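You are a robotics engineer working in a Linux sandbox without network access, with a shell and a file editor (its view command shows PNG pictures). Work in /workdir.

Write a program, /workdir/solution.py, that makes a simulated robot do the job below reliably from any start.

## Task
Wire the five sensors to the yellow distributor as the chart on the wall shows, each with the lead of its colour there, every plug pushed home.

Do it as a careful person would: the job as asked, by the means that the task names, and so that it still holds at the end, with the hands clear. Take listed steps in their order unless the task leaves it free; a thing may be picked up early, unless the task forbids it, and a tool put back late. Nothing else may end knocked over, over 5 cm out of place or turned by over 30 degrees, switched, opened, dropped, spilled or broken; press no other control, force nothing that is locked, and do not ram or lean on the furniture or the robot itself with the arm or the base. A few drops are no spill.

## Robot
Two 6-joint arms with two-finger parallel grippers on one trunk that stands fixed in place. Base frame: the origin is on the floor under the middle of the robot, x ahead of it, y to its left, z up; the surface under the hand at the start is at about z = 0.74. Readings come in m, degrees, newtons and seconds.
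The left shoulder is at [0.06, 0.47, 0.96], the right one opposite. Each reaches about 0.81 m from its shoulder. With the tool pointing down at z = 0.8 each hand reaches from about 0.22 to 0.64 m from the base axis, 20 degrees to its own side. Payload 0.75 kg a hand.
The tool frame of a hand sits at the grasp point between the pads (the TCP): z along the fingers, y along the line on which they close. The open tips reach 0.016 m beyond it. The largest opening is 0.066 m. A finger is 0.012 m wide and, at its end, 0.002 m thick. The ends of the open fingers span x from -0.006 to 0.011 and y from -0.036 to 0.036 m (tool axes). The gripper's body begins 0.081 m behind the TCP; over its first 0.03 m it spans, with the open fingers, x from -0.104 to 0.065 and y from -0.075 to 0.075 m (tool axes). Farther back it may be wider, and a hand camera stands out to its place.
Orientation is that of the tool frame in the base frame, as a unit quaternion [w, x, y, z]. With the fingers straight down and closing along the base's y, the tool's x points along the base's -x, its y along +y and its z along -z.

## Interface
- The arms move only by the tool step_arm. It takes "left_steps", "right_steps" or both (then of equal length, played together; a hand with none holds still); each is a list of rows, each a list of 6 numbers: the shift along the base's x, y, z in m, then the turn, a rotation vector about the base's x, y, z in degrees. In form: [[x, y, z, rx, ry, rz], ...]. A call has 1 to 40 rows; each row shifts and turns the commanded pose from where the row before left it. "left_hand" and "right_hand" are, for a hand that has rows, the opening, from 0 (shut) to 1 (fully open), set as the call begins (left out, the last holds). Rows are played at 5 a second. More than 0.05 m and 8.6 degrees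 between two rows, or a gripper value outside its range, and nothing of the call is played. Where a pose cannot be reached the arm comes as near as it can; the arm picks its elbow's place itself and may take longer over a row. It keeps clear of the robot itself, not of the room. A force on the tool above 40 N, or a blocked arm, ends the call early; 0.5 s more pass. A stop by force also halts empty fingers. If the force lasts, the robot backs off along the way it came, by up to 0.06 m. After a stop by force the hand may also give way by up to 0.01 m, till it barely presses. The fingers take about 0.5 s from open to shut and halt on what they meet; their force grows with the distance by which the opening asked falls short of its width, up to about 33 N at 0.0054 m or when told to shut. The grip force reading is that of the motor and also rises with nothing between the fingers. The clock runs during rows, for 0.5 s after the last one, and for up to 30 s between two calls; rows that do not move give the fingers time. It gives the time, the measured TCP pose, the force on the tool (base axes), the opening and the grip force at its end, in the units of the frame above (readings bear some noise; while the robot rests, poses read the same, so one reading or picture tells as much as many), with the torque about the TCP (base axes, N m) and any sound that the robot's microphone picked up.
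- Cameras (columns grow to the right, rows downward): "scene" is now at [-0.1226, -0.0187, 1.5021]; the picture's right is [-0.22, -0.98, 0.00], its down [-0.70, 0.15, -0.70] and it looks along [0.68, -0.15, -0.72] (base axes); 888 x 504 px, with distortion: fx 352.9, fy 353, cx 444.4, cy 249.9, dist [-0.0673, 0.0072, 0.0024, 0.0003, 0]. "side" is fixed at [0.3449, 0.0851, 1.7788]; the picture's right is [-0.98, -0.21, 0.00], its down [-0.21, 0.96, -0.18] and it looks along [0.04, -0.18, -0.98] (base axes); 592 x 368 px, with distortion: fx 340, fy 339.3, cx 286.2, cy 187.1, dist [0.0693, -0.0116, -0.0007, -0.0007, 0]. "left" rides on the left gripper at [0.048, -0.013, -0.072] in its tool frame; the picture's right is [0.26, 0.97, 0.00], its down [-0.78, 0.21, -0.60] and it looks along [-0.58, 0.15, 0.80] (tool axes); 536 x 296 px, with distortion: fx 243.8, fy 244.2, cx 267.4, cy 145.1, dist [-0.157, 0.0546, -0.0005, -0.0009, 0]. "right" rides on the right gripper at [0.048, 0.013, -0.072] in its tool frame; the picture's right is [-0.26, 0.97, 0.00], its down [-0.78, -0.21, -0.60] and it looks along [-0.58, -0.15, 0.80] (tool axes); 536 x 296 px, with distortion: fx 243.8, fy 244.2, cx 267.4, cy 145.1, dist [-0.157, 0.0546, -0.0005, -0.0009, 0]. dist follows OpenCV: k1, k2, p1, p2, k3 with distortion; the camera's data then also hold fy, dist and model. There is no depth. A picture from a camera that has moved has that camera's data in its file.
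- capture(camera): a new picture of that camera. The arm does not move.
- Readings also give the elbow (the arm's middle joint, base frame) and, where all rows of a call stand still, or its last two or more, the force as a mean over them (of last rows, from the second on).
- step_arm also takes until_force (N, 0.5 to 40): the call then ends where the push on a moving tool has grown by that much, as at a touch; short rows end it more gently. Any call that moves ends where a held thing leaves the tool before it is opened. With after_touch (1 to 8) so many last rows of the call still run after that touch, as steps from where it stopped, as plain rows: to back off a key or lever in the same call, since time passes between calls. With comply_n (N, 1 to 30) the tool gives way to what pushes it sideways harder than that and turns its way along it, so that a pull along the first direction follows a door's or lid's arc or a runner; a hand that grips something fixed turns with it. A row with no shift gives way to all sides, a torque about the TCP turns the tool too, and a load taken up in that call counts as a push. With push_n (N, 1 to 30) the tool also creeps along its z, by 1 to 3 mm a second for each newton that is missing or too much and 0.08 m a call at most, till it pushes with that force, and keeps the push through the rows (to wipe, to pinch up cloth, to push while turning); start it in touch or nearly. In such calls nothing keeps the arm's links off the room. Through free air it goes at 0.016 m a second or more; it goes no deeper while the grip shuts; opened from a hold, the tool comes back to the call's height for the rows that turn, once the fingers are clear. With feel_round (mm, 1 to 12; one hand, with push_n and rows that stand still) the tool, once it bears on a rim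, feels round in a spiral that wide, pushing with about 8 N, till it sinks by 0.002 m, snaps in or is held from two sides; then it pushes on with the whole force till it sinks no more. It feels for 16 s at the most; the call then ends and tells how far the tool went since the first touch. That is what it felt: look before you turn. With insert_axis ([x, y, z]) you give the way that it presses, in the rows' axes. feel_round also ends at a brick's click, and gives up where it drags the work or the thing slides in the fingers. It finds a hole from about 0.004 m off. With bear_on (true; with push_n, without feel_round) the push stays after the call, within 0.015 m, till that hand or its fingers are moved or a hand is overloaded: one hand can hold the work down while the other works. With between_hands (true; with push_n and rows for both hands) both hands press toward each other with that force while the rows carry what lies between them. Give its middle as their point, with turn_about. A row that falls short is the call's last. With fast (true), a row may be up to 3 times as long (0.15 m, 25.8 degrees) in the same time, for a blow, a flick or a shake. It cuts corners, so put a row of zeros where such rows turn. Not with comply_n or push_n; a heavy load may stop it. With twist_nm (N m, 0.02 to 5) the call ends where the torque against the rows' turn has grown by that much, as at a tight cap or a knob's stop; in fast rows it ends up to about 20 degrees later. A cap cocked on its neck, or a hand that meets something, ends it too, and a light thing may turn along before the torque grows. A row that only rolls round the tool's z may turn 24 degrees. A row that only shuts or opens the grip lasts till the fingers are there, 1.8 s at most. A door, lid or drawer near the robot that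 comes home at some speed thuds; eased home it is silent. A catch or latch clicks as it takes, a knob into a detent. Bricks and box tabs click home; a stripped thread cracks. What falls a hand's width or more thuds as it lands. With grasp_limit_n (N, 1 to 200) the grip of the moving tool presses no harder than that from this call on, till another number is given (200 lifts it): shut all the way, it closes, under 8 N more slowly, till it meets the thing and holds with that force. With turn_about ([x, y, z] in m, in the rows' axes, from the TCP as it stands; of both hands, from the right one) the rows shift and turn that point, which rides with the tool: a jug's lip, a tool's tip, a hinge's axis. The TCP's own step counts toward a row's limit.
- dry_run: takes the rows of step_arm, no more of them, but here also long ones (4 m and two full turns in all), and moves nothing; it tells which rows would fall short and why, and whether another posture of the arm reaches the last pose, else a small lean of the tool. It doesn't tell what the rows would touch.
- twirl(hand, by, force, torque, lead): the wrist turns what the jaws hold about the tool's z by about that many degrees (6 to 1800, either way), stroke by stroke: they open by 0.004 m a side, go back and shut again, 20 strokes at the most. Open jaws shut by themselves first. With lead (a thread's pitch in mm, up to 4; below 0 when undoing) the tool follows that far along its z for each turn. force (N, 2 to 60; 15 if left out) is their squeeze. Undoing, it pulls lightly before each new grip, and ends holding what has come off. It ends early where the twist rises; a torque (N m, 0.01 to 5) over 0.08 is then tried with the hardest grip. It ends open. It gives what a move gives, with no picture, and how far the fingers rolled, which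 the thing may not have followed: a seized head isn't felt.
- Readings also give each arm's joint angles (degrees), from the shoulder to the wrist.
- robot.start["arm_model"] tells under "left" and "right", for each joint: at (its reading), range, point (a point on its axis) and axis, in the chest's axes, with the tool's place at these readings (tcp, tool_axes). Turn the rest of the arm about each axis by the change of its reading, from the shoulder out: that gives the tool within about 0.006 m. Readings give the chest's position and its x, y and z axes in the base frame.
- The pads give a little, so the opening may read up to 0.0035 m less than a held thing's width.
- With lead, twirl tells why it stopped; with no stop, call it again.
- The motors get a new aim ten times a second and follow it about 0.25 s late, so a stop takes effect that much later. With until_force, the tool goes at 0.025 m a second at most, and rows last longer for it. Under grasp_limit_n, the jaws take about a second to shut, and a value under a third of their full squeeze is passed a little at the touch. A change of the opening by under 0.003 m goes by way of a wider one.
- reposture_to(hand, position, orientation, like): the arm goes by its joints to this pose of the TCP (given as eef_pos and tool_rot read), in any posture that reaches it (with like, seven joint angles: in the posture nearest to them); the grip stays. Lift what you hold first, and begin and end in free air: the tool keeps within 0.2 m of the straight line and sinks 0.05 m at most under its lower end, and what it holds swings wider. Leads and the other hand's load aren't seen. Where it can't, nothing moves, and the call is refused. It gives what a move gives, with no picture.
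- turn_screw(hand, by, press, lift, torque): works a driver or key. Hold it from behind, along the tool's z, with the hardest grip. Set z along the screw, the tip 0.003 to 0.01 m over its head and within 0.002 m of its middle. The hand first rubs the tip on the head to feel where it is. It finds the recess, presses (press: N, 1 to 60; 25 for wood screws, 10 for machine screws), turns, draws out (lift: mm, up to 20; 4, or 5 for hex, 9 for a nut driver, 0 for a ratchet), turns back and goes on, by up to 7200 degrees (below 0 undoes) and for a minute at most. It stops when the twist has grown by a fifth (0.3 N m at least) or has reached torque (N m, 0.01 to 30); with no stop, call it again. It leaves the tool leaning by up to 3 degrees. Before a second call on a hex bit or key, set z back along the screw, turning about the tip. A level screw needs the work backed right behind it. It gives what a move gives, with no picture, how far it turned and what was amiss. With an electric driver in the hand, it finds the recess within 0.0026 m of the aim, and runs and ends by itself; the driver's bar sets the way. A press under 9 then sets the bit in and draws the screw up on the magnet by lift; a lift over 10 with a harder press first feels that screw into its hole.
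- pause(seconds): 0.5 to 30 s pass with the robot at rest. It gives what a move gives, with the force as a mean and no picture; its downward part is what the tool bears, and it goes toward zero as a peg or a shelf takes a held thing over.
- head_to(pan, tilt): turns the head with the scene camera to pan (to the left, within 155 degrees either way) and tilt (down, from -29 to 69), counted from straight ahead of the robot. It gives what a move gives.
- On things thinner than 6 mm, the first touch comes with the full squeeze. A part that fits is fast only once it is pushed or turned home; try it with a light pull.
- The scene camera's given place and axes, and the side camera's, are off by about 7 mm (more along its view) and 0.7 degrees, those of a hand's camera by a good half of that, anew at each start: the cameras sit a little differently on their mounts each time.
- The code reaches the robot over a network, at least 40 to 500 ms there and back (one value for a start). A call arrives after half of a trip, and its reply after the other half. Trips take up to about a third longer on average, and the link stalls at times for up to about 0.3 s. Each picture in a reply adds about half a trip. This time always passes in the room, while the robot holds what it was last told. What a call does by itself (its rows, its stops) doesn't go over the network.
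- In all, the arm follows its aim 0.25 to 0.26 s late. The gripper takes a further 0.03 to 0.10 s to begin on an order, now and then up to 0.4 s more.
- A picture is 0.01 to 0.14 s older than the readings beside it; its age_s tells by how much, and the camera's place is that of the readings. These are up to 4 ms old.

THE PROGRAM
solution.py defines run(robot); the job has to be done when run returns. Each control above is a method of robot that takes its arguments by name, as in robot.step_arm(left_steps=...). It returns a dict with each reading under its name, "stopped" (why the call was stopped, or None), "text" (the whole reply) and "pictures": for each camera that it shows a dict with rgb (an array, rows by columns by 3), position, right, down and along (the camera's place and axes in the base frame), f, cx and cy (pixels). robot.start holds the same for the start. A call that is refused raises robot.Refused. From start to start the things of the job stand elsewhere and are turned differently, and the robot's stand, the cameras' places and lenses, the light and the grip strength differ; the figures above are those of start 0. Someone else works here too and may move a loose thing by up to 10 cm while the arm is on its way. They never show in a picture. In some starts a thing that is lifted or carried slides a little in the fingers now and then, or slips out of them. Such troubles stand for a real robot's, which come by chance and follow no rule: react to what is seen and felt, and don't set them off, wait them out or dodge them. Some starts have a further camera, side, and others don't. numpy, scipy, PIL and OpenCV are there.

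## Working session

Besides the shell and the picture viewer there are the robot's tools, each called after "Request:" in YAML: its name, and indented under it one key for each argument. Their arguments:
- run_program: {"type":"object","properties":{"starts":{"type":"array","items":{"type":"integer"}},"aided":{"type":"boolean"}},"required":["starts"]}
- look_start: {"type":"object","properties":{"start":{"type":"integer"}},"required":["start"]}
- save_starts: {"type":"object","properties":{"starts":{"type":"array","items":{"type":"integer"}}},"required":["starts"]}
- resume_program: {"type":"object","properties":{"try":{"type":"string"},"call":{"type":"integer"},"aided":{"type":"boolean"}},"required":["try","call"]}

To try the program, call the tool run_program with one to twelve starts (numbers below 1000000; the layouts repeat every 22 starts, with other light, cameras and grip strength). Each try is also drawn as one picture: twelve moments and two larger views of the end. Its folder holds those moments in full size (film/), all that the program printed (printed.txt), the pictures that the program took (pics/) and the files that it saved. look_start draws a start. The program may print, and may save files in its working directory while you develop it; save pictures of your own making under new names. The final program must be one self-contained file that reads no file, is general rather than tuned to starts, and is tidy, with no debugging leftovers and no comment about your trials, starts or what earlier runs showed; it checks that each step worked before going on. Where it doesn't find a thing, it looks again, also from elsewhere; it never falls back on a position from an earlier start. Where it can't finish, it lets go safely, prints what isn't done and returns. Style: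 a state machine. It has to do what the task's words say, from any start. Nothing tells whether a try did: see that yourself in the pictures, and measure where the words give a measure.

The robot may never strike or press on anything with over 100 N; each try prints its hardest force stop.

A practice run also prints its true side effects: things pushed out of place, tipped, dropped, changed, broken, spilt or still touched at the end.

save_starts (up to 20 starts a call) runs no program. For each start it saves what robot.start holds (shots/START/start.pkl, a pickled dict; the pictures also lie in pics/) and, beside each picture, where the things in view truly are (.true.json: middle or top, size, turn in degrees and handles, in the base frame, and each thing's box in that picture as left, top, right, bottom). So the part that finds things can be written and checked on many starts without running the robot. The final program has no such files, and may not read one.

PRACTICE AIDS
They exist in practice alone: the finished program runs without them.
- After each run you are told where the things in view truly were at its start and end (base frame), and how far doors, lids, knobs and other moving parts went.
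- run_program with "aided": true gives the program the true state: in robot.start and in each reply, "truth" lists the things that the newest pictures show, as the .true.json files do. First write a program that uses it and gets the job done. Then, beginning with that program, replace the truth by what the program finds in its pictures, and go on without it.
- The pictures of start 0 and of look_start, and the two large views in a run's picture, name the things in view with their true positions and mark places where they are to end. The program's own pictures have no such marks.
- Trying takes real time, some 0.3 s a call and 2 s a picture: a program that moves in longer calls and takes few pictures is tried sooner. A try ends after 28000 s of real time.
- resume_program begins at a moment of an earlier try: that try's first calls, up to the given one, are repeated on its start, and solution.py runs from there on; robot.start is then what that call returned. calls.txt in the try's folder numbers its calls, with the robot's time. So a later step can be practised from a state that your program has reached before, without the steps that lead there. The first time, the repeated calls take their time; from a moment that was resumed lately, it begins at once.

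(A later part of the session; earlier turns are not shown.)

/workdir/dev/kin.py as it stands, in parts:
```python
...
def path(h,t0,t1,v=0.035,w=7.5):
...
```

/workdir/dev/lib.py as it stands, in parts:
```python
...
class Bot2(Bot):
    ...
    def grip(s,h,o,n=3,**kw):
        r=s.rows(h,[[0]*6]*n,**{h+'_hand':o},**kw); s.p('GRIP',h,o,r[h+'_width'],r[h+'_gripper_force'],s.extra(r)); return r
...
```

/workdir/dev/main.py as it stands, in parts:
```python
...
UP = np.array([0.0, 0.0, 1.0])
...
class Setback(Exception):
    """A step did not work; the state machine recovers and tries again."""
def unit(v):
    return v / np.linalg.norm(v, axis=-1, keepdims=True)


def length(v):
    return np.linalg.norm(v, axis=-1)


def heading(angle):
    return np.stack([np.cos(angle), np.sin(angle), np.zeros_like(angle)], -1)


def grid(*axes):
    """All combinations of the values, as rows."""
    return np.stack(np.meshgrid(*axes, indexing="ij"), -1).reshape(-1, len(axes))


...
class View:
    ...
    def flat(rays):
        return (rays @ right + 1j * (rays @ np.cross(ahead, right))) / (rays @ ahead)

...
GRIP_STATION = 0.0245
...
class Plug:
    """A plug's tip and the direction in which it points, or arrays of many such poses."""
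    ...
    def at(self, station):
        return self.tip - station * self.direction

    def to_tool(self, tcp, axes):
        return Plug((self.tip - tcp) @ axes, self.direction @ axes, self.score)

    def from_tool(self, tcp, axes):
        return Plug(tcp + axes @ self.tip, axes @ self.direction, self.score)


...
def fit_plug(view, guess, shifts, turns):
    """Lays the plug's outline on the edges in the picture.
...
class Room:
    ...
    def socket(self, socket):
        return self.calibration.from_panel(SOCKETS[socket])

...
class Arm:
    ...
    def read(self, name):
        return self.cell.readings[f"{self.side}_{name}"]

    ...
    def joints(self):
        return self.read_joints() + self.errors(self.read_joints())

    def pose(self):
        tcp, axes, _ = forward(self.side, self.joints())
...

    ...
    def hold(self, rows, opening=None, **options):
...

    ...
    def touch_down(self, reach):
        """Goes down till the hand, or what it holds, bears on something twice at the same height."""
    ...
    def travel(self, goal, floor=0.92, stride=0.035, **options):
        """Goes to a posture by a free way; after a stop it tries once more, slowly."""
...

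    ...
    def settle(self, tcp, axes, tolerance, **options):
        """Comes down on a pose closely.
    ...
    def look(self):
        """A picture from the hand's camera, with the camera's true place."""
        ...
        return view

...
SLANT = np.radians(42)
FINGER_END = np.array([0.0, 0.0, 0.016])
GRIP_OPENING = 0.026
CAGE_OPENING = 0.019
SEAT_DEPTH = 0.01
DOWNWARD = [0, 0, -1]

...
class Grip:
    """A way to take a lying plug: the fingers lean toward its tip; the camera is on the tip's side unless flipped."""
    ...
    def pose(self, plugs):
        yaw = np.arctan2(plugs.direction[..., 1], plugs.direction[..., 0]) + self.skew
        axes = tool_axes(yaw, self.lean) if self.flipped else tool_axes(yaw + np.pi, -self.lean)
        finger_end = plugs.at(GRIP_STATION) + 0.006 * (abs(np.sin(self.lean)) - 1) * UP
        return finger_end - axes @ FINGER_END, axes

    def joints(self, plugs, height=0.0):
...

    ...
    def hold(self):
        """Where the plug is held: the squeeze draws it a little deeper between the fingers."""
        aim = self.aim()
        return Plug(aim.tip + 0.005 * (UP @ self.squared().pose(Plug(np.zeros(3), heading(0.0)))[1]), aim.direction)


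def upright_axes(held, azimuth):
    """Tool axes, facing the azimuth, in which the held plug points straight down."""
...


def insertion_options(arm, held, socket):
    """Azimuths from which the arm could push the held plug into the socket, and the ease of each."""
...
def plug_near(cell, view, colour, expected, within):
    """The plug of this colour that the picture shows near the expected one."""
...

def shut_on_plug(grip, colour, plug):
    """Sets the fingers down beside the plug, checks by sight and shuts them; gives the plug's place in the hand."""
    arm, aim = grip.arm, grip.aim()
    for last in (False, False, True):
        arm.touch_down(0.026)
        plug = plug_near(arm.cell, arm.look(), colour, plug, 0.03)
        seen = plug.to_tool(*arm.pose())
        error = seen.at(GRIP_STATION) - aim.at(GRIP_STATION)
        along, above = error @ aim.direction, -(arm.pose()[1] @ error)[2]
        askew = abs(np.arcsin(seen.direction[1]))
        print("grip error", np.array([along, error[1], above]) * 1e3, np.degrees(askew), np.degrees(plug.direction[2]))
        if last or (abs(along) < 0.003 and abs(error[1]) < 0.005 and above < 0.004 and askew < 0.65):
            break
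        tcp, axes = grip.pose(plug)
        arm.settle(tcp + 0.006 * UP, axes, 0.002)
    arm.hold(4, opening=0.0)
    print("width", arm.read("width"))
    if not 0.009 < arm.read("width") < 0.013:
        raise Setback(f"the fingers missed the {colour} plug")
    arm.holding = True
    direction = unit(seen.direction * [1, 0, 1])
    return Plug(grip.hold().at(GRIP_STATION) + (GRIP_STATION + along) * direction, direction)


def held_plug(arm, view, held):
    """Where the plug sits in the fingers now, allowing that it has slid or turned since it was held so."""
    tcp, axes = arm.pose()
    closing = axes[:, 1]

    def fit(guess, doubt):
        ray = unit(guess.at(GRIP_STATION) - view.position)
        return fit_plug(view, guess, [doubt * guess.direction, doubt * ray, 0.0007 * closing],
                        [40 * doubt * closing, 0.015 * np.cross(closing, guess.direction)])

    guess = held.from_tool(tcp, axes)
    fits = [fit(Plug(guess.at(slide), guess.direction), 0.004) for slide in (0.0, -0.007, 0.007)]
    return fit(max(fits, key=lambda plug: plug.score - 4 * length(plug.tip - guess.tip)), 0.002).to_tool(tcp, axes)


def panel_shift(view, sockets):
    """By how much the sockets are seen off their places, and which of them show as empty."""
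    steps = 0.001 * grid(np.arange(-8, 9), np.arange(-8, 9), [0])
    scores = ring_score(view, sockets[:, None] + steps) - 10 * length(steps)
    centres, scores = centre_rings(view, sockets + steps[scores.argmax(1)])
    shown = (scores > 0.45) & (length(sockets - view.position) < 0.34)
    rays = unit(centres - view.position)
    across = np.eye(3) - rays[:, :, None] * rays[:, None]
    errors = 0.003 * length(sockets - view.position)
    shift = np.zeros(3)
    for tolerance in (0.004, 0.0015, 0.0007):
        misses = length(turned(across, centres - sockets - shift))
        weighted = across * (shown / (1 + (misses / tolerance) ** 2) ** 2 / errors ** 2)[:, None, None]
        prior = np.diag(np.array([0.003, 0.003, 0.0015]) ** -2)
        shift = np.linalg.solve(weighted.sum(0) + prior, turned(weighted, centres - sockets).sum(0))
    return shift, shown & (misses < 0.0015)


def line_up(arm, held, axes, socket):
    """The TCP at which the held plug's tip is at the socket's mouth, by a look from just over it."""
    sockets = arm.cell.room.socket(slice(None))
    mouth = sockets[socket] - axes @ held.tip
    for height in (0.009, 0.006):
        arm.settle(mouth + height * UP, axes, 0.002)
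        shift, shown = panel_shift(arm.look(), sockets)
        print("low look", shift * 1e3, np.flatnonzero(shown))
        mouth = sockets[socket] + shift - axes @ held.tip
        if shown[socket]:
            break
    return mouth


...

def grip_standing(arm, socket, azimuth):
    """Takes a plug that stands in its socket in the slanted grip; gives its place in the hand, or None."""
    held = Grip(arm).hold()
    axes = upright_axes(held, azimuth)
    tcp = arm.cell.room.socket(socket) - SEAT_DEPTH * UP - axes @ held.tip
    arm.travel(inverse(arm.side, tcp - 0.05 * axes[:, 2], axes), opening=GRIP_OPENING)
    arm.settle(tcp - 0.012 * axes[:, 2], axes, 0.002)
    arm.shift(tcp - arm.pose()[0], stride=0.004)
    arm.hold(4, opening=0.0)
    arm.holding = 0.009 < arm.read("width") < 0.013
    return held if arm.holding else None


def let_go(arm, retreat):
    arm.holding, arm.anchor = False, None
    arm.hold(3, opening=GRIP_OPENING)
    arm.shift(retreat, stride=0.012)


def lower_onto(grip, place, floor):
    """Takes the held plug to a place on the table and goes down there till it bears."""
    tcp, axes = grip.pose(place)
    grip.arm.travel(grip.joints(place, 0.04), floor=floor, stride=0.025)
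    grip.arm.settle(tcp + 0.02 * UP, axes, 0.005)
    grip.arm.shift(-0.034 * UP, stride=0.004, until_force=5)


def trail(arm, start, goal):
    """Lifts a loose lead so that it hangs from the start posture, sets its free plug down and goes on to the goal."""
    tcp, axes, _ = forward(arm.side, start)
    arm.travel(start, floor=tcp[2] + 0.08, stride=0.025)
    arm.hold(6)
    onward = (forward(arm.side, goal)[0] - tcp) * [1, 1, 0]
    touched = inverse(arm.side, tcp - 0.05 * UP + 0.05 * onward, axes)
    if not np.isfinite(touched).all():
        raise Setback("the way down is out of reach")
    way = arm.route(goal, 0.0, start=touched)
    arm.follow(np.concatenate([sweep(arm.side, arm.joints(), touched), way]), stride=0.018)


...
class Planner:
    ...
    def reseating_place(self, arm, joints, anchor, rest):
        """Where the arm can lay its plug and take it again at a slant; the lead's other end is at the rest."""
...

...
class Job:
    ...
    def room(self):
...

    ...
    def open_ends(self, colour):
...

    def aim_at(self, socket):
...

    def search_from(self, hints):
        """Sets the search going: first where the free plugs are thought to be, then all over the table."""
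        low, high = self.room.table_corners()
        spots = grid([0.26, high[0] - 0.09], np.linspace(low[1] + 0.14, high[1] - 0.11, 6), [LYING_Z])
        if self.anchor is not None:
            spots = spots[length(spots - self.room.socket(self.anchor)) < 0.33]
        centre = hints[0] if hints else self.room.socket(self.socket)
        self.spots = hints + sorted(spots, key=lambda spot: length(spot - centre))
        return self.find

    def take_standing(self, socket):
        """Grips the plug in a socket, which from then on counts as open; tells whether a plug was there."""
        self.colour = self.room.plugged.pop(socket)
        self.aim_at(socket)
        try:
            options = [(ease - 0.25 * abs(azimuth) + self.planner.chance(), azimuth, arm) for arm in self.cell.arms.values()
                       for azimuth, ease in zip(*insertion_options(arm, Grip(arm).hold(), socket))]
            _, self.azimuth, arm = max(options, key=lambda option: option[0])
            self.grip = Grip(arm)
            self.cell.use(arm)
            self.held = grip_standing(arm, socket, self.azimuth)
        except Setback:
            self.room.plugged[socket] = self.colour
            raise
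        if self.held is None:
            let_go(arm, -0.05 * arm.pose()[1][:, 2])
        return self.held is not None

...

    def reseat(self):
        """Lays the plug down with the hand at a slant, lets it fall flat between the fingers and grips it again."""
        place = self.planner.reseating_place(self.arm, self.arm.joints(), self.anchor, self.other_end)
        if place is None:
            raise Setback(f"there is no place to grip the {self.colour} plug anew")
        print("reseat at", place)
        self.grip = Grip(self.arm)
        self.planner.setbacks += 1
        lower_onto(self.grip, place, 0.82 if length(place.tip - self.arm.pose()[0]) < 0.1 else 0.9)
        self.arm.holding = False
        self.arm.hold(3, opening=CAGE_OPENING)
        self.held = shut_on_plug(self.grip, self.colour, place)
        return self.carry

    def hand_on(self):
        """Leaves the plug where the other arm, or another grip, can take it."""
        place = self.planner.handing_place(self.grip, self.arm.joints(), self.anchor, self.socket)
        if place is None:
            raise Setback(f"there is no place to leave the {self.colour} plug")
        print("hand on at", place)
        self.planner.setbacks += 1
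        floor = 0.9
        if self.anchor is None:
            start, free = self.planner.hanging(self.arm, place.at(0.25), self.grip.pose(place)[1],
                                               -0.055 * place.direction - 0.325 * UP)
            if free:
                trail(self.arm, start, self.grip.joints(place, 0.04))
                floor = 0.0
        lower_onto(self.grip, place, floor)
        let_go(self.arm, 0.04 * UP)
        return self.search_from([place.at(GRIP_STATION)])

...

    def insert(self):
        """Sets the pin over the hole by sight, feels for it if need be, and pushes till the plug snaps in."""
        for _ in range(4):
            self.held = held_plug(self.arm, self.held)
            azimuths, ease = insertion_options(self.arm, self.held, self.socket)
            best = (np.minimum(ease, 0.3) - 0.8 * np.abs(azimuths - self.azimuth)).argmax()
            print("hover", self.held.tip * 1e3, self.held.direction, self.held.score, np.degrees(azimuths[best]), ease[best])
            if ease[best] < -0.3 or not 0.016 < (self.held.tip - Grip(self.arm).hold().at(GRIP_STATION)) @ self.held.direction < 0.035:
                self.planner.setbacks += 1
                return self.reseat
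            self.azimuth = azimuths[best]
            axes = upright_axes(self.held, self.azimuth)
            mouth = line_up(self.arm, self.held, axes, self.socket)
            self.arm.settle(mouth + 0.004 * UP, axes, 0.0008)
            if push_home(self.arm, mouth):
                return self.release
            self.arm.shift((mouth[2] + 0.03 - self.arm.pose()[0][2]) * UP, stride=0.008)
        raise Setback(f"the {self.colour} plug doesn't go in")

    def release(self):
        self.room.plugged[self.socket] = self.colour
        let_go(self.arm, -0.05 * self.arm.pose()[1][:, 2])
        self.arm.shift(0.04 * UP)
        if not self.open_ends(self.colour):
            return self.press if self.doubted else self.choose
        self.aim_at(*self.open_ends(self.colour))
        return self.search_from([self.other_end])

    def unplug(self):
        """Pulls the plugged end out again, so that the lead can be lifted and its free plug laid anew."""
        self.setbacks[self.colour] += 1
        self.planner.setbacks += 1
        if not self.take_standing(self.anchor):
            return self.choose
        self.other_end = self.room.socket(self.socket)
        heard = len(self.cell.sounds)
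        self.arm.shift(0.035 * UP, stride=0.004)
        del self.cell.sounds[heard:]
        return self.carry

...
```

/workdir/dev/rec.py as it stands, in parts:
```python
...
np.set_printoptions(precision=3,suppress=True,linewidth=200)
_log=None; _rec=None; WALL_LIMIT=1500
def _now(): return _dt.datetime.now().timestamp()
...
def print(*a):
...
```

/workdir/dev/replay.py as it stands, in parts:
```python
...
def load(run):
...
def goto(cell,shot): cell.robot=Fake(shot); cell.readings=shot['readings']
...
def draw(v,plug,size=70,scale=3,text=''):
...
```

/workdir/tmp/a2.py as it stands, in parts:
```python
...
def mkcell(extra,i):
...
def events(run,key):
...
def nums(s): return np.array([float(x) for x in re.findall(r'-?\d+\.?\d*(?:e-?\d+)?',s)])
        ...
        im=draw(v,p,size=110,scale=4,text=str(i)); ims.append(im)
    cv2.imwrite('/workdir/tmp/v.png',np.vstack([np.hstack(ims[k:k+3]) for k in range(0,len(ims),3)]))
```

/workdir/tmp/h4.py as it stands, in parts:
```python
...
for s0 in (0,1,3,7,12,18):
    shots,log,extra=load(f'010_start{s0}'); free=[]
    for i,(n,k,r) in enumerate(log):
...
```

```bash
cd /workdir; export OMP_NUM_THREADS=1; python - <<'E'
p='src/5_skills.py'; s=open(p).read()
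s=s.replace('''CAGE_OPENING = 0.019
SEAT_DEPTH = 0.01
''','''SEAT_DEPTH = 0.0107
EASED_GRIP, FULL_GRIP = 4, 200
''')
s=s.replace('''        finger_end = plugs.at(GRIP_STATION) + 0.006 * (abs(np.sin(self.lean)) - 1) * UP
''','''        station = GRIP_STATION + 0.004 * (np.sin(SLANT) - abs(np.sin(self.lean)))
        finger_end = plugs.at(station) + 0.006 * (abs(np.sin(self.lean)) - 1) * UP
''')
s=s.replace("aim.tip + 0.005 * (UP @","aim.tip + 0.0025 * (UP @")
a=s.index('def shut_on_plug('); b=s.index('def panel_shift(')
s=s[:a]+'''def shut_on_plug(grip, colour, plug):
    """Sets the fingers down beside the plug, checks by sight and shuts them; gives the plug's place in the hand."""
    arm, aim = grip.arm, grip.aim()
    for last in (False, True):
        arm.touch_down(0.026)
        plug = plug_near(arm.cell, arm.look(), colour, plug, 0.03)
        seen = plug.to_tool(*arm.pose())
        error = seen.at(GRIP_STATION) - aim.at(GRIP_STATION)
        along, above = error @ aim.direction, -(arm.pose()[1] @ error)[2]
        askew = abs(np.arcsin(seen.direction[1]))
        print("grip error", np.array([along, error[1], above]) * 1e3, np.degrees(askew), np.degrees(plug.direction[2]))
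        if abs(along) < (0.007 if last else 0.0035) and abs(error[1]) < 0.007 and above < 0.005 and askew < 0.7:
            break
        if last:
            raise Setback(f"the fingers don't get round the {colour} plug")
        arm.shift(0.015 * UP, stride=0.005)
        tcp, axes = grip.pose(plug)
        arm.settle(tcp + 0.012 * UP, axes, 0.002)
    arm.hold(4, opening=0.0, grasp_limit_n=FULL_GRIP)
    print("width", arm.read("width"))
    if not 0.009 < arm.read("width") < 0.013:
        raise Setback(f"the fingers missed the {colour} plug")
    arm.holding = True
    direction = unit(seen.direction * [1, 0, 1])
    return Plug(grip.hold().at(GRIP_STATION) + (GRIP_STATION + along) * direction, direction)


def held_plug(arm, view, held):
    """Where the plug sits in the fingers now, allowing that it has slid or turned since it was held so."""
    tcp, axes = arm.pose()
    closing = axes[:, 1]
    expected = held.from_tool(tcp, axes)

    def fit(guess, doubt):
        ray = unit(guess.at(GRIP_STATION) - view.position)
        return fit_plug(view, guess, [doubt * guess.direction, doubt * ray, 0.0007 * closing],
                        [40 * doubt * closing, 0.015 * np.cross(closing, guess.direction)])

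    def moved(slide, pivot):
        direction = Rotation.from_rotvec(pivot * closing).apply(expected.direction)
        return Plug(expected.at(GRIP_STATION) + (GRIP_STATION + slide) * direction, direction)

    fits = [fit(moved(slide, 0.0), 0.004) for slide in (0.0, -0.007, 0.007)]
    if max(plug.score for plug in fits) < 1.4:
        fits += [fit(moved(slide, pivot), 0.004) for slide, pivot in grid([-0.012, 0.0], [-0.95, -0.5, 0.5])]
    return fit(max(fits, key=lambda plug: plug.score - 4 * length(plug.tip - expected.tip)), 0.002).to_tool(tcp, axes)


def stands_out(held):
    """How far the held plug's tip is beyond the fingers, along the plug."""
    return (held.tip - FINGER_END) @ held.direction


'''+s[b:]
a=s.index('def line_up('); b=s.index('def grip_standing(')
s=s[:a]+'''def line_up(arm, held, socket, azimuth):
    """Looks at the plug and its socket together from just over it; gives the plug's place in the hand and the mouth."""
    sockets = arm.cell.room.socket(slice(None))
    mouth = sockets[socket]
    for height in (0.01, 0.0075):
        axes = upright_axes(held, azimuth)
        arm.settle(mouth + height * UP - axes @ held.tip, axes, 0.002)
        view = arm.look()
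        before, held = held, held_plug(arm, view, held)
        shift, shown = panel_shift(view, sockets)
        print("low look", shift * 1e3, np.flatnonzero(shown), (held.tip - before.tip) * 1e3, held.score)
        mouth = sockets[socket] + shift
        if shown[socket] and length(held.tip - before.tip) < 0.003:
            break
    return held, mouth


def push_home(arm, start):
    """Lowers the held plug into the socket, feels for the hole and pushes; tells whether the plug snapped in.

    The start is the TCP at which the plug's tip is at the socket's mouth.
    """
    sounds, first = arm.cell.sounds, len(arm.cell.sounds)

    def depth():
        offset = start - arm.pose()[0]
        print("  depth", -offset * 1e3, arm.read("contact_force"))
        return offset[2] if length(offset[:2]) < 0.007 else -np.inf

    depth()
    arm.shift(-0.016 * UP, stride=0.003, until_force=5)
    if depth() < 0.003:
        arm.hold(3, push_n=8, feel_round=4, insert_axis=DOWNWARD)
    reached = depth()
    if reached > 0.0025 and ("snap" not in sounds[first:] or reached < SEAT_DEPTH - 0.0007):
        arm.hold(3, push_n=18, feel_round=2, insert_axis=DOWNWARD)
    return sounds[first:][-1:] == ["snap"] and depth() > SEAT_DEPTH / 2


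'''+s[b:]
a=s.index('def lower_onto('); b=s.index('def trail(')
s=s[:a]+'''def lay_flat(grip, place, floor):
    """Takes the held plug to a place on the table and sets it down with an eased grip, in which it turns flat."""
    tcp, axes = grip.pose(place)
    grip.arm.travel(grip.joints(place, 0.04), floor=floor, stride=0.025)
    grip.arm.settle(tcp + 0.02 * UP, axes, 0.005)
    grip.arm.hold(2, grasp_limit_n=EASED_GRIP)
    print("eased", grip.arm.read("width"), grip.arm.read("gripper_force"))
    grip.arm.touch_down(0.034)


'''+s[b:]
s=s.replace('''    arm.holding, arm.anchor = False, None
    arm.hold(3, opening=GRIP_OPENING)
''','''    arm.holding, arm.anchor = False, None
    arm.hold(3, opening=GRIP_OPENING, grasp_limit_n=FULL_GRIP)
''')
s=s.replace('''    arm.hold(4, opening=0.0, grasp_limit_n=FULL_GRIP)
''','''    arm.hold(4, opening=0.0)
''')
s=s.replace('''def lay_flat(''','''def back_off(arm):
    """Lets go of a standing plug and takes the fingers away from it and its cable."""
    let_go(arm, 0.01 * UP - 0.037 * arm.pose()[1][:, 2])
    arm.shift(0.04 * UP)


def lay_flat(''')
open(p,'w').write(s)

p='src/7_job.py'; s=open(p).read()
s=s.replace('lower_onto(','lay_flat(')
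a=s.index('    def reseat(self):'); b=s.index('    def hand_on(self):')
s=s[:a]+'''    def reseat(self):
        """Turns the plug in the fingers to the slanted hold by laying it flat with the hand at that slant."""
        place = self.planner.reseating_place(self.arm, self.arm.joints(), self.anchor, self.other_end)
        if place is None:
            raise Setback(f"there is no place to turn the {self.colour} plug in the fingers")
        print("reseat at", place)
        self.grip = Grip(self.arm)
        self.planner.setbacks += 1
        lay_flat(self.grip, place, 0.82 if length(place.tip - self.arm.pose()[0]) < 0.1 else 0.9)
        self.arm.hold(4, grasp_limit_n=FULL_GRIP)
        self.held = held_plug(self.arm, self.arm.look(), self.grip.hold())
        print("reseated", self.held.tip * 1e3, self.held.direction, self.held.score, stands_out(self.held), self.arm.read("gripper_force"))
        if self.fits_socket():
            return self.carry
        let_go(self.arm, 0.04 * UP)
        self.setbacks[self.colour] += 1
        return self.search_from([place.at(GRIP_STATION)])

'''+s[b:]
s=s.replace('''    def search_from(self, hints):''','''    def fits_socket(self):
        """Whether the plug, as it is held, can be pushed into its socket."""
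        return 0.017 < stands_out(self.held) < 0.034 and insertion_options(self.arm, self.held, self.socket)[1].max() > -0.2

    def search_from(self, hints):''')
a=s.index('    def insert(self):'); b=s.index('    def unplug(self):')
s=s[:a]+'''    def insert(self):
        """Sets the pin over the hole by sight, feels for it if need be, and pushes till the plug snaps in."""
        for ahead in (0.0, -0.002, 0.002):
            self.held = held_plug(self.arm, self.arm.look(), self.held)
            print("hover", self.held.tip * 1e3, self.held.direction, self.held.score, np.degrees(self.azimuth))
            if not self.fits_socket():
                return self.reseat
            azimuths, ease = insertion_options(self.arm, self.held, self.socket)
            self.azimuth = azimuths[(np.minimum(ease, 0.3) - 0.8 * np.abs(azimuths - self.azimuth)).argmax()]
            self.held, mouth = line_up(self.arm, self.held, self.socket, self.azimuth)
            if not self.fits_socket():
                return self.reseat
            axes = upright_axes(self.held, self.azimuth)
            start = mouth + ahead * heading(self.azimuth) - axes @ self.held.tip
            self.arm.settle(start + 0.004 * UP, axes, 0.001)
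            if push_home(self.arm, start):
                return self.release
            self.arm.shift((start[2] + 0.03 - self.arm.pose()[0][2]) * UP, stride=0.008)
        raise Setback(f"the {self.colour} plug doesn't go in")

    def release(self):
        self.room.plugged[self.socket] = self.colour
        back_off(self.arm)
        if not self.open_ends(self.colour):
            return self.press if self.doubted else self.choose
        self.aim_at(*self.open_ends(self.colour))
        return self.search_from([self.other_end])

'''+s[b:]
s=s.replace("let_go(arm, -0.05 * arm.pose()[1][:, 2])","back_off(arm)").replace("let_go(self.arm, -0.05 * self.arm.pose()[1][:, 2])","back_off(self.arm)")
open(p,'w').write(s)
E
sed -i 's/WALL_LIMIT=1500/WALL_LIMIT=900/' dev/rec.py; python build.py rec devrun; python -m pyflakes dev/main.py 2>/dev/null; cat dev/t_plan.py | head -30; cat > tmp/l1.py <<'E'
import sys; sys.path.insert(0,'/workdir/tmp')
from a2 import *
# lying fits with the new outline, on the looks before and after touch-down
ims=[];E=[]
for s0 in (0,1,3,7,12,18):
    run=f'010_start{s0}'; shots,log,extra=load(run); by={s['i']:s for s in shots}
    tk=events(run,'take'); ge=dict(events(run,'grip error')); nr=events(run,'near')
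    for i,t in tk:
        h=nums(t[t.index('Plug'):]); p=Plug(h[:3],unit(h[3:6])); out=[]
        for j,_ in [e for e in nr if e[0]>i][:2]:
            s=by[j]; c,st=mkcell(extra,j-1); goto(c,s); arm=c.arms[s['cam']]; v=arm.look()
            main.print=lambda *a:None
            try: p=plug_near(c,v,st[2],p,0.06)
            except Setback: break
            out.append(p)
        if len(out)==2: E.append([*(out[1].at(.0245)-out[0].at(.0245))*1e3,out[0].at(.0245)[2]*1e3-746,out[1].at(.0245)[2]*1e3-746,out[1].score]); ims.append(draw(v,p,size=80,scale=2,text='%d/%d %.2f'%(s0,j,p.score)))
E=np.array(E); print(np.percentile(E,[5,25,50,75,95],axis=0))
ims=ims[:60]; cv2.imwrite('/workdir/tmp/v.png',np.vstack([np.hstack(ims[k:k+10]) for k in range(0,len(ims),10)]))
E
time python tmp/l1.py
```

```text
from t_scene import *
np.set_printoptions(precision=2)
W={'yellow':(6,2),'blue':(7,0),'orange':(8,4),'grey':(9,1),'black':(10,5)}
for f,s in [('runs/009_start0/pics/005_scene.png',0),('runs/009_start1/pics/005_scene.png',1),('runs/006_start18/pics/005_scene.png',18)]+[(f'shots/{k}/pics/000_scene.png',k) for k in (3,7,9,12)]:
    st=pickle.load(open(f'/workdir/shots/{s}/start.pkl','rb')); c,v=cell_for('/workdir/'+f,st)
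    L=M.surface_layers(v); print('start',s,c.calibration.values[:2])
    left=dict(W); 
    while left:
        t=time.time(); opts=[]
        for col,ends in left.items():
            P=M.Planner(c,v,L,col,0); h=c.room.traces(deepcopy(v),col)
            for a,b in (ends,ends[::-1]): opts.append((P.first_merit(a,b,h[0]),col,a,b,P,h))
        m,col,a,b,P,h=max(opts,key=lambda o:o[0]); t1=time.time()-t
        plugs=[p for p in c.room.plugs_in(deepcopy(v),col,*c.room.table_corners())[:2] if p.score>.3]
        t=time.time(); g=P.grips(plugs,a); msg=''
        if g:
            pl,gr,then=g[0]; msg=f'{gr.arm.side} {np.degrees(gr.lean):.0f} {then}'
            if then=='reseat': p=P.reseating_place(gr.arm,gr.joints(pl),None,pl.at(.15)); msg+=f' {p and (p.tip[:2],p.direction[:2],round(p.score,2))}'
            if then=='hand on': p=P.handing_place(gr.squared(),gr.joints(pl),None,a); msg+=f' {p and (p.tip[:2],p.direction[:2],round(p.score,2))}'
        ins={k.side:round(e,2) for k,e in P.inserters(a).items()}
        arm=max(P.inserters(a),key=P.inserters(a).get); held=M.Grip(arm).hold(); az,e=M.insertion_options(arm,held,a)
        try: pl,_=P.landing(arm,held,az[(e-.2*abs(az)).argmax()],a,b)
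        except M.Setback: print('no landing'); del left[col]; continue
        c.room.plugged[a]=col; pl.score=1; g=P.grips([pl],b); m2='-'
        if g:
            _,gr,then=g[0]; m2=f'{gr.arm.side} {np.degrees(gr.lean):.0f} {then}'
            if then=='reseat': p=P.reseating_place(gr.arm,gr.joints(pl),a,c.room.socket(a)); m2+=f' {p and (p.tip[:2],p.direction[:2],round(p.score,2))}'
        print(f'  {col} {a}{ins} m={m:.1f} [{msg}] land {pl.at(.0245)[:2]} -> {b}',{k.side:round(e,2) for k,e in P.inserters(b).items()},f'[{m2}] t={t1:.1f},{time.time()-t:.1f}'.replace('array',''))
        c.room.plugged[b]=col; del left[col]
[[-1.92 -2.08 -1.08 -1.27 -1.47  1.01]
 [-0.32 -0.32 -0.21 -0.55 -0.49  1.2 ]
 [ 0.    0.02  0.27  0.28  0.35  1.32]
 [ 0.19  0.39  0.82  0.93  1.55  1.44]
 [ 1.05  1.4   2.31  2.38  3.91  1.57]]
real	0m59.693s
user	0m48.016s
sys	0m11.999s
```

View /workdir/tmp/v.png

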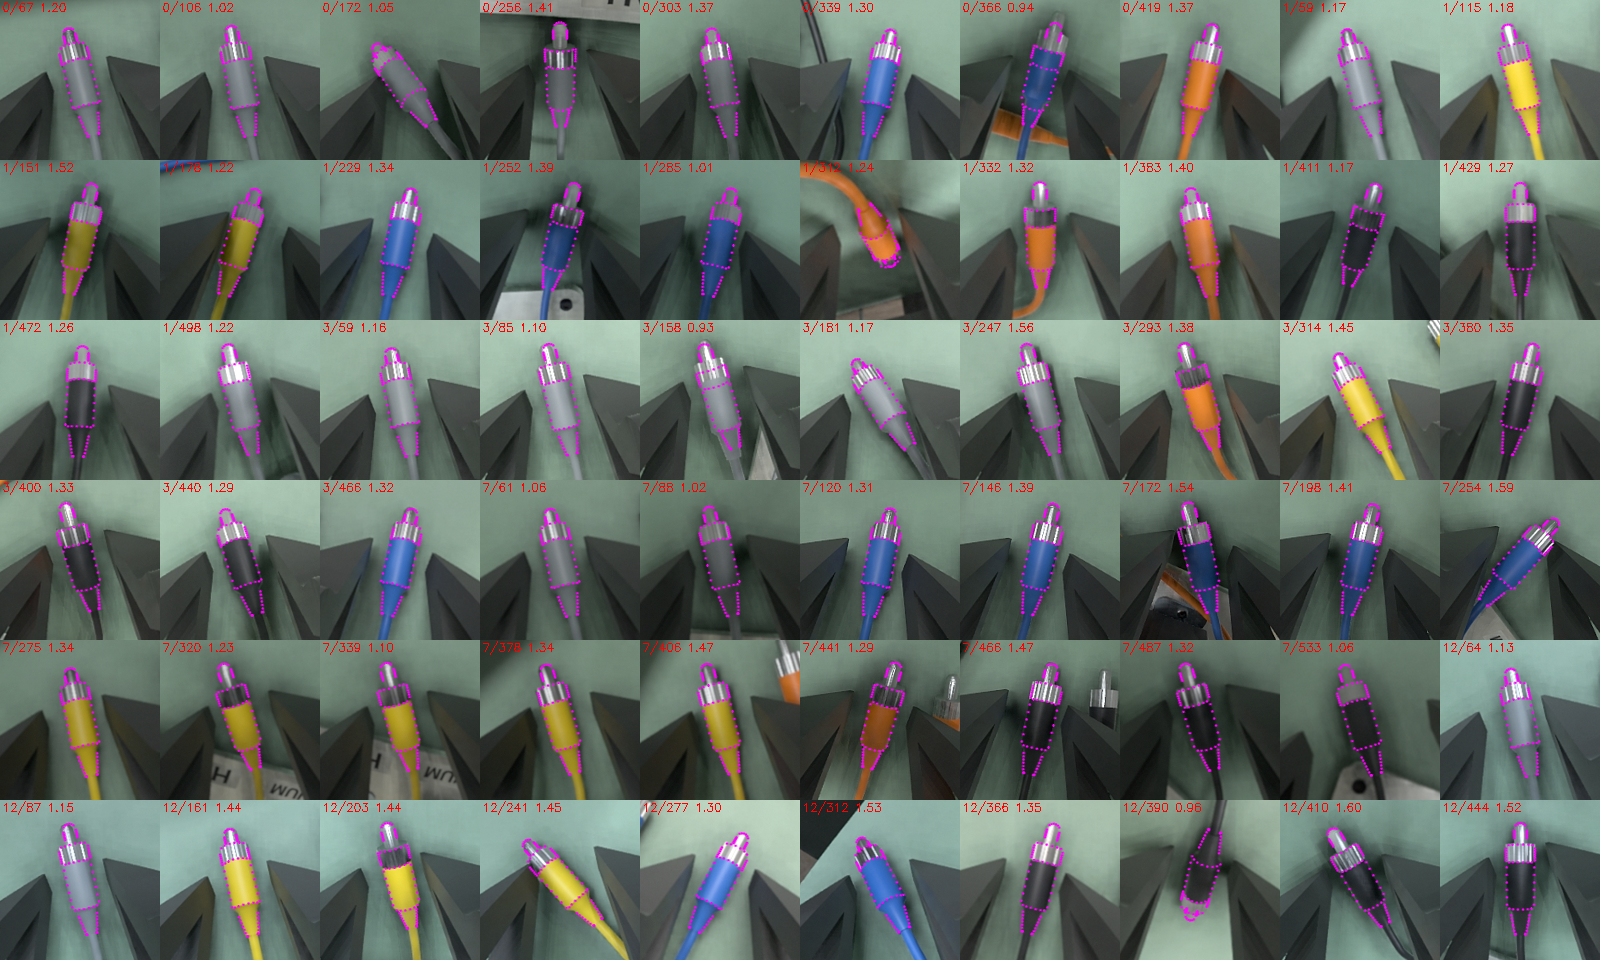

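Request:
run_program:
  starts: [7,12,18,1]
  aided: true

```text
start 7: the program ran to its end; ended at 646 s after 250 calls; force stops 0; side effects: none; picture: runs/011_start7/film.png
truly, at the start (base frame, m): yellow lead middle [0.346, -0.24, 0.743]; yellow plug middle [0.274, -0.168, 0.746], turned -108.0 degrees; yellow plug middle [0.26, -0.212, 0.746], turned -108.0 degrees; blue lead middle [0.407, 0.21, 0.743]; blue plug middle [0.337, 0.282, 0.746], turned -122.0 degrees; blue plug middle [0.312, 0.243, 0.746], turned -122.0 degrees; orange lead middle [0.347, 0.087, 0.748]; orange plug middle [0.275, 0.154, 0.746], turned -122.0 degrees; orange plug middle [0.251, 0.115, 0.746], turned -122.0 degrees; grey lead middle [0.446, -0.401, 0.743]; grey plug middle [0.346, -0.398, 0.746], turned -78.0 degrees; grey plug middle [0.355, -0.443, 0.746], turned -78.0 degrees; black lead middle [0.505, 0.235, 0.743]; black plug middle [0.411, 0.267, 0.746], turned -95.0 degrees; black plug middle [0.407, 0.221, 0.746], turned -95.0 degrees
truly, at the end (base frame, m): yellow lead middle [0.431, 0.035, 0.867]; yellow plug middle [0.486, -0.025, 0.786], turned 136.0 degrees; yellow plug middle [0.37, 0.089, 0.796], turned -66.0 degrees; blue lead middle [0.453, 0.015, 0.809]; blue plug middle [0.485, 0.04, 0.785], turned 143.0 degrees; blue plug middle [0.368, 0.024, 0.79], turned -91.0 degrees; orange lead middle [0.347, 0.087, 0.748]; orange plug middle [0.275, 0.154, 0.746], turned -122.0 degrees; orange plug middle [0.251, 0.115, 0.746], turned -122.0 degrees; grey lead middle [0.426, -0.047, 0.859]; grey plug middle [0.484, 0.007, 0.786], turned 163.0 degrees; grey plug middle [0.368, -0.105, 0.788], turned -89.0 degrees; black lead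 middle [0.441, 0.182, 0.743]; black plug middle [0.404, 0.275, 0.746], turned -147.0 degrees; black plug middle [0.384, 0.257, 0.746], turned -157.0 degrees; nozzle shaft middle [0.231, -0.765, 0.777], turned -90.0 degrees

start 12: the program ran to its end; ended at 659 s after 285 calls; force stops 0; side effects: none; picture: runs/011_start12/film.png
truly, at the start (base frame, m): yellow lead middle [0.419, -0.356, 0.743]; yellow plug middle [0.325, -0.325, 0.746], turned -95.0 degrees; yellow plug middle [0.321, -0.371, 0.746], turned -94.0 degrees; blue lead middle [0.52, 0.19, 0.743]; blue plug middle [0.421, 0.207, 0.746], turned -87.0 degrees; blue plug middle [0.424, 0.162, 0.746], turned -87.0 degrees; orange lead middle [0.438, 0.055, 0.743]; orange plug middle [0.354, 0.102, 0.746], turned -113.0 degrees; orange plug middle [0.336, 0.059, 0.746], turned -113.0 degrees; grey lead middle [0.51, -0.384, 0.744]; grey plug middle [0.415, -0.416, 0.746], turned -60.0 degrees; grey plug middle [0.44, -0.454, 0.746], turned -58.0 degrees; black lead middle [0.471, 0.279, 0.743]; black plug middle [0.38, 0.32, 0.746], turned -101.0 degrees; black plug middle [0.371, 0.275, 0.746], turned -101.0 degrees
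truly, at the end (base frame, m): yellow lead middle [0.499, -0.046, 0.826]; yellow plug middle [0.535, -0.124, 0.785], turned -124.0 degrees; yellow plug middle [0.419, -0.012, 0.795], turned -89.0 degrees; blue lead middle [0.493, -0.098, 0.808]; blue plug middle [0.42, -0.076, 0.79], turned -119.0 degrees; blue plug middle [0.535, -0.06, 0.785], turned -49.0 degrees; orange lead middle [0.438, 0.055, 0.743]; orange plug middle [0.354, 0.102, 0.746], turned -113.0 degrees; orange plug middle [0.336, 0.059, 0.746], turned -113.0 degrees; grey lead middle [0.503, -0.183, 0.807]; grey plug middle [0.535, -0.093, 0.786], turned -137.0 degrees; grey plug middle [0.417, -0.207, 0.792], turned -101.0 degrees; black lead middle [0.471, 0.279, 0.743]; black plug middle [0.38, 0.32, 0.746], turned -101.0 degrees; black plug middle [0.371, 0.275, 0.746], turned -101.0 degrees

start 18: the program ran to its end; ended at 665 s after 294 calls; force stops 0; side effects: wp grey lead b is still touched; picture: runs/011_start18/film.png
truly, at the start (base frame, m): yellow lead middle [0.32, -0.167, 0.743]; yellow plug middle [0.257, -0.087, 0.746], turned -103.0 degrees; yellow plug middle [0.247, -0.132, 0.746], turned -103.0 degrees; blue lead middle [0.479, 0.352, 0.743]; blue plug middle [0.379, 0.341, 0.746], turned -71.0 degrees; blue plug middle [0.394, 0.298, 0.746], turned -71.0 degrees; orange lead middle [0.381, 0.183, 0.745]; orange plug middle [0.288, 0.176, 0.746], turned -84.0 degrees; orange plug middle [0.292, 0.131, 0.746], turned -83.0 degrees; grey lead middle [0.438, -0.273, 0.743]; grey plug middle [0.345, -0.309, 0.746], turned -56.0 degrees; grey plug middle [0.371, -0.347, 0.746], turned -56.0 degrees; black lead middle [0.321, 0.343, 0.743];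 black plug middle [0.229, 0.311, 0.746], turned -62.0 degrees; black plug middle [0.251, 0.27, 0.746], turned -62.0 degrees
truly, at the end (base frame, m): yellow lead middle [0.406, 0.07, 0.847]; yellow plug middle [0.485, 0.026, 0.785], turned 110.0 degrees; yellow plug middle [0.369, 0.138, 0.795], turned -51.0 degrees; blue lead middle [0.479, 0.352, 0.743]; blue plug middle [0.379, 0.341, 0.746], turned -71.0 degrees; blue plug middle [0.394, 0.298, 0.746], turned -71.0 degrees; orange lead middle [0.381, 0.183, 0.745]; orange plug middle [0.288, 0.176, 0.746], turned -84.0 degrees; orange plug middle [0.292, 0.131, 0.746], turned -83.0 degrees; grey lead middle [0.25, 0.14, 0.95]; grey plug middle [0.238, 0.151, 0.781], turned -155.0 degrees; grey plug middle [0.227, 0.098, 1.026], turned -64.0 degrees; black lead middle [0.452, -0.11, 0.789]; black plug middle [0.485, -0.07, 0.785], turned -65.0 degrees; black plug middle [0.369, -0.118, 0.785], turned -125.0 degrees

start 1: the program ran to its end; ended at 689 s after 264 calls; force stops 0; side effects: wp orange lead a is still touched; wp orange lead is still touched; wp black lead is still touched; picture: runs/011_start1/film.png
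truly, at the start (base frame, m): yellow lead middle [0.47, -0.303, 0.743]; yellow plug middle [0.374, -0.274, 0.746], turned -93.0 degrees; yellow plug middle [0.372, -0.32, 0.746], turned -93.0 degrees; blue lead middle [0.396, 0.219, 0.743]; blue plug middle [0.3, 0.247, 0.746], turned -93.0 degrees; blue plug middle [0.297, 0.201, 0.746], turned -93.0 degrees; orange lead middle [0.27, 0.082, 0.744]; orange plug middle [0.219, 0.063, 0.746], turned -106.0 degrees; orange plug middle [0.206, 0.019, 0.746], turned -106.0 degrees; grey lead middle [0.3, -0.393, 0.743]; grey plug middle [0.238, -0.314, 0.746], turned -129.0 degrees; grey plug middle [0.209, -0.35, 0.746], turned -129.0 degrees; black lead middle [0.394, 0.356, 0.743]; black plug middle [0.294, 0.363, 0.746], turned -81.0 degrees; black plug middle [0.302, 0.318, 0.746], turned -81.0 degrees
truly, at the end (base frame, m): yellow lead middle [0.466, -0.306, 0.743]; yellow plug middle [0.375, -0.276, 0.746], turned -92.0 degrees; yellow plug middle [0.365, -0.319, 0.746], turned -96.0 degrees; blue lead middle [0.4, -0.032, 0.826]; blue plug middle [0.32, -0.026, 0.79], turned -120.0 degrees; blue plug middle [0.435, -0.01, 0.785], turned -39.0 degrees; orange lead middle [0.391, -0.161, 0.786]; orange plug middle [0.436, -0.138, 0.807], turned -104.0 degrees; orange plug middle [0.35, -0.286, 0.746], turned -151.0 degrees; grey lead middle [0.362, -0.065, 0.807]; grey plug middle [0.319, -0.154, 0.787], turned -105.0 degrees; grey plug middle [0.434, -0.042, 0.786], turned -38.0 degrees; black lead middle [0.382, -0.14, 0.826]; black plug middle [0.435, -0.169, 0.785], turned -143.0 degrees; black plug middle [0.319, -0.218, 0.785], turned -90.0 degrees
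```

```bash
cd /workdir; cat > dev/lg.sh <<'E'
#!/bin/bash
# compact log
grep -v " options \|== plan\|== take\|\] width\|== calibrate\|== carry\|== insert\|the right went\|the left went\|\] \[ *0\.[0-9]* \|== reseat\|\] near\|\] eased" /workdir/runs/$1/log.txt | sed 's/Plug(//; s/ score=//; s/[()]//g; s/\[ /[/g; s/\(depth [^]]*\]\).*/\1/' | cut -c1-${2:-150}
E
chmod +x dev/lg.sh; grep -h "eased" runs/011_*/log.txt | head -4; dev/lg.sh 011_start7; grep -h "Setback" runs/011_*/log.txt
```

```text
[137 349] eased 0.011 5.6
[173 436] eased 0.011 6.0
[221 559] eased 0.011 5.9
[254 660] eased 0.011 5.6
[0 0] == survey None None 
[51 121] == choose None None wall 96 cpu 6
[53 122] == find grey 9 
[55 128] seen [0.355 -0.447] [[0.361, -0.443], 0.59, [0.349, -0.399], 0.58, [0.361, -0.395], 0.26, [0.349, -0.445], 0.24]
[55 128] take right [42. 0.] False [0.336, -0.448, 0.745], [-0.981, -0.196, -0.007],0.895 carry
[61 138] grip error [-0.452 2.364 -1.185] 0.333 -1.090
[62 141] carry 0.0 1.0 [59.775 -16.387 13.083 -66.032 -36.718 121.209]
[62 141] landing [0.483, -0.27 , 0.746], [0.559, -0.829, 0. ],2.182
[69 161] low look [-0.058 0.123 0.114] [0 1 2 3 9 10] [-0.851 -0.44 1.219] 1.510
[71 166]  depth [-0.176 0.721 4.276]
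[72 168]  depth [0.043 -0.08 -4.361]
[72 168]  depth [0.043 -0.08 -4.361]
[73 175]  depth [0.812 -0.236 -10.537]
[73 175] == release grey 9 
[76 180]  truth [[0.493, -0.231, 0.748], -152.0, 80, [0.369, -0.104, 0.787], -89.0, 0]
[76 180] == find grey 1 
[78 186] seen [0.469 -0.249] [[0.496, -0.231], 0.61, [0.491, -0.216], 0.22, [0.5 , -0.243], 0.17]
[78 186] take right [42. 14.324] False [0.503, -0.253, 0.745], [0.302, -0.952, -0.047],0.882 carry
[86 206] grip error [-1.478 4.456 -5.771] 13.700 -11.697
[87 209] carry 25.0 0.726 [8.329 -8.164 -4.679 14.306 -35.353 100.483]
[96 232]  depth [0.395 1.14 4.769]
[97 234]  depth [0.647 0.932 -1.988]
[98 245]  depth [1.339 -0.366 -10.057]
[98 245]  depth [1.339 -0.366 -10.057]
[98 245] == release grey 1 
[101 250]  truth [[0.486, 0.008, 0.786], 161.0, 2, [0.369, -0.104, 0.787], -89.0, 0]
[101 250] == choose grey 1 wall 271 cpu 13
[104 256] == find blue 7 
[106 262] seen [0.309 0.245] [[0.341, 0.282], 0.83, [0.317, 0.244], 0.8, [0.462, 0.206], 0.26, [0.468, 0.196], 0.26]
[106 262] take left [42. 0.] False [0.296, 0.255, 0.743], [-0.859, 0.51 , -0.046],0.900 carry
[113 274] grip error [0.481 -0.706 -1.414] 1.608 0.552
[114 277] carry 0.0 1.0 [-31.456 -11.361 5.756 64.975 -36.022 -106.741]
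[114 277] landing [0.297, 0.209, 0.746], [-0.375, 0.927, 0. ],1.959
[124 305]  depth [-0.599 0.407 3.371]
[125 307]  depth [-0.443 0.192 -3.335]
[125 307]  depth [-0.443 0.192 -3.335]
[126 313]  depth [0.069 0.246 -10.27 ]
[126 313] == release blue 7 
[129 318]  truth [[0.335, 0.173, 0.746], -134.0, 90, [0.369, 0.024, 0.789], -90.0, 1]
[129 318] == find blue 0 
[131 324] seen [0.306 0.186] [[0.339, 0.173], 0.81, [0.38 , 0.128], 0.33, [0.373, 0.135], 0.25, [0.347, 0.165], 0.2]
[131 324] take left [25.21 0. ] False [0.321, 0.187, 0.745], [-0.746, 0.665, -0.035],0.898 reseat
[137 337] grip error [-0.219 -1.396 -0.999] 0.063 -1.825
[138 340] reseat at [0.3 , 0.218, 0.746], [0., 1., 0.],0.122
[145 354] carry -80.0 0.889 [26.859 -7.462 2.554 -100.202 -49.149 89.545]
[151 370] low look [-0.702 0.291 -0.081] [1 3] [-1.169 -0.676 -0.058] 1.827
[154 376]  depth [0.27 0.03 4.63]
[155 378]  depth [0.036 0.617 -1.801]
[156 386]  depth [0.084 0.078 -8.611]
[157 404]  depth [0.105 -0.204 -10.907]
[157 404] == release blue 0 
[160 409]  truth [[0.485, 0.04, 0.785], 143.0, 2, [0.369, 0.024, 0.789], -90.0, 0]
[160 409] == choose blue 0 wall 481 cpu 21
[163 416] == find yellow 6 
[165 421] seen [0.269 -0.17 ] [[0.263, -0.214], 0.68, [0.277, -0.17 ], 0.67, [0.311, -0.183], 0.38, [0.317, -0.192], 0.17]
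[165 421] take right [42. 0.] False [0.241, -0.207, 0.744], [-0.955, 0.291, -0.055],0.890 carry
[172 434] grip error [-1.363 -0.453 -2.451] 1.484 0.546
[173 437] carry 25.0 0.709 [39.237 6.81 -34.989 -92.958 -27.874 58.776]
[173 437] landing [0.249, -0.069, 0.746], [-0.616, -0.788, 0. ],1.958
[184 467]  depth [-0.514 0.397 3.949]
[185 469]  depth [0.239 0.117 -0.607]
[186 477]  depth [1.342 0.317 -8.652]
[187 495]  depth [0.915 0.667 -10.336]
[187 495] == release yellow 6 
[190 501]  truth [[0.288, -0.04, 0.746], 107.0, 89, [0.37, 0.089, 0.796], -66.0, 4]
[190 501] == find yellow 2 
[192 506] seen [0.264 -0.05 ] [[0.291, -0.04 ], 0.72, [0.313, -0.036], 0.37]
[192 506] take right [5.157 0. ] False [0.275, -0.045, 0.746], [-0.963, -0.269, -0.007],0.910 reseat
[199 519] grip error [-1.286 -1.189 1.85 ] 2.191 -7.277
[200 522] reseat at [0.249, 0.082, 0.746], [-0.259, 0.966, 0. ],-0.446
[201 525]  > stopped in row 9 right: the held thing left the tool
[201 525] Setback: the plug slipped out of the right hand.
[201 525] == recover yellow 2 
[207 538] == choose yellow 2 wall 635 cpu 26
[209 540] == find yellow 2 
[211 546] seen [0.293 -0.025] [[0.301, -0.025], 0.78, [0.314, -0.026], 0.46]
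[211 546] take right [5.157 0. ] False [0.276, -0.029, 0.745], [-0.984, -0.174, -0.026],0.883 reseat
[218 559] grip error [0.165 -0.331 0.66 ] 2.576 -6.612
[219 562] reseat at [0.249, 0.082, 0.746], [-0.259, 0.966, 0. ],-0.493
[228 583] carry 0.0 0.454 [1.388 3.732 -17.651 -150.21 20.065 40.15 ]
[234 599] low look [0.193 0.195 -0.591] [2 3 4 5] [-0.541 -0.236 -0.141] 1.580
[237 606]  depth [0.541 -0.39 4.257]
[238 608]  depth [0.806 -0.084 -2.419]
[239 619]  depth [1.338 -0.607 -8.091]
[240 625]  depth [1.056 -0.852 -9.912]
[240 625] == release yellow 2 
[243 630]  truth [[0.486, -0.025, 0.786], 136.0, 3, [0.37, 0.089, 0.796], -66.0, 3]
[243 630] == choose yellow 2 wall 849 cpu 30
[246 636] == find orange 8 
[248 641] seen [0.271 0.155] [[0.281, 0.154], 0.81, [0.255, 0.116], 0.75, [0.322, 0.126], 0.45, [0.374, 0.113], 0.35]
[248 641] take left [5.157 0. ] False [0.259, 0.165, 0.744], [-0.86 , 0.507, -0.054],0.881 reseat
[250 645] WATCHDOG
[250 645] wall 903 cpu 33
[162 358] Setback: the fingers don't get round the black plug.
[184 400] Setback: the fingers don't get round the black plug.
[206 446] Setback: the fingers don't get round the black plug.
[201 525] Setback: the plug slipped out of the right hand.
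```

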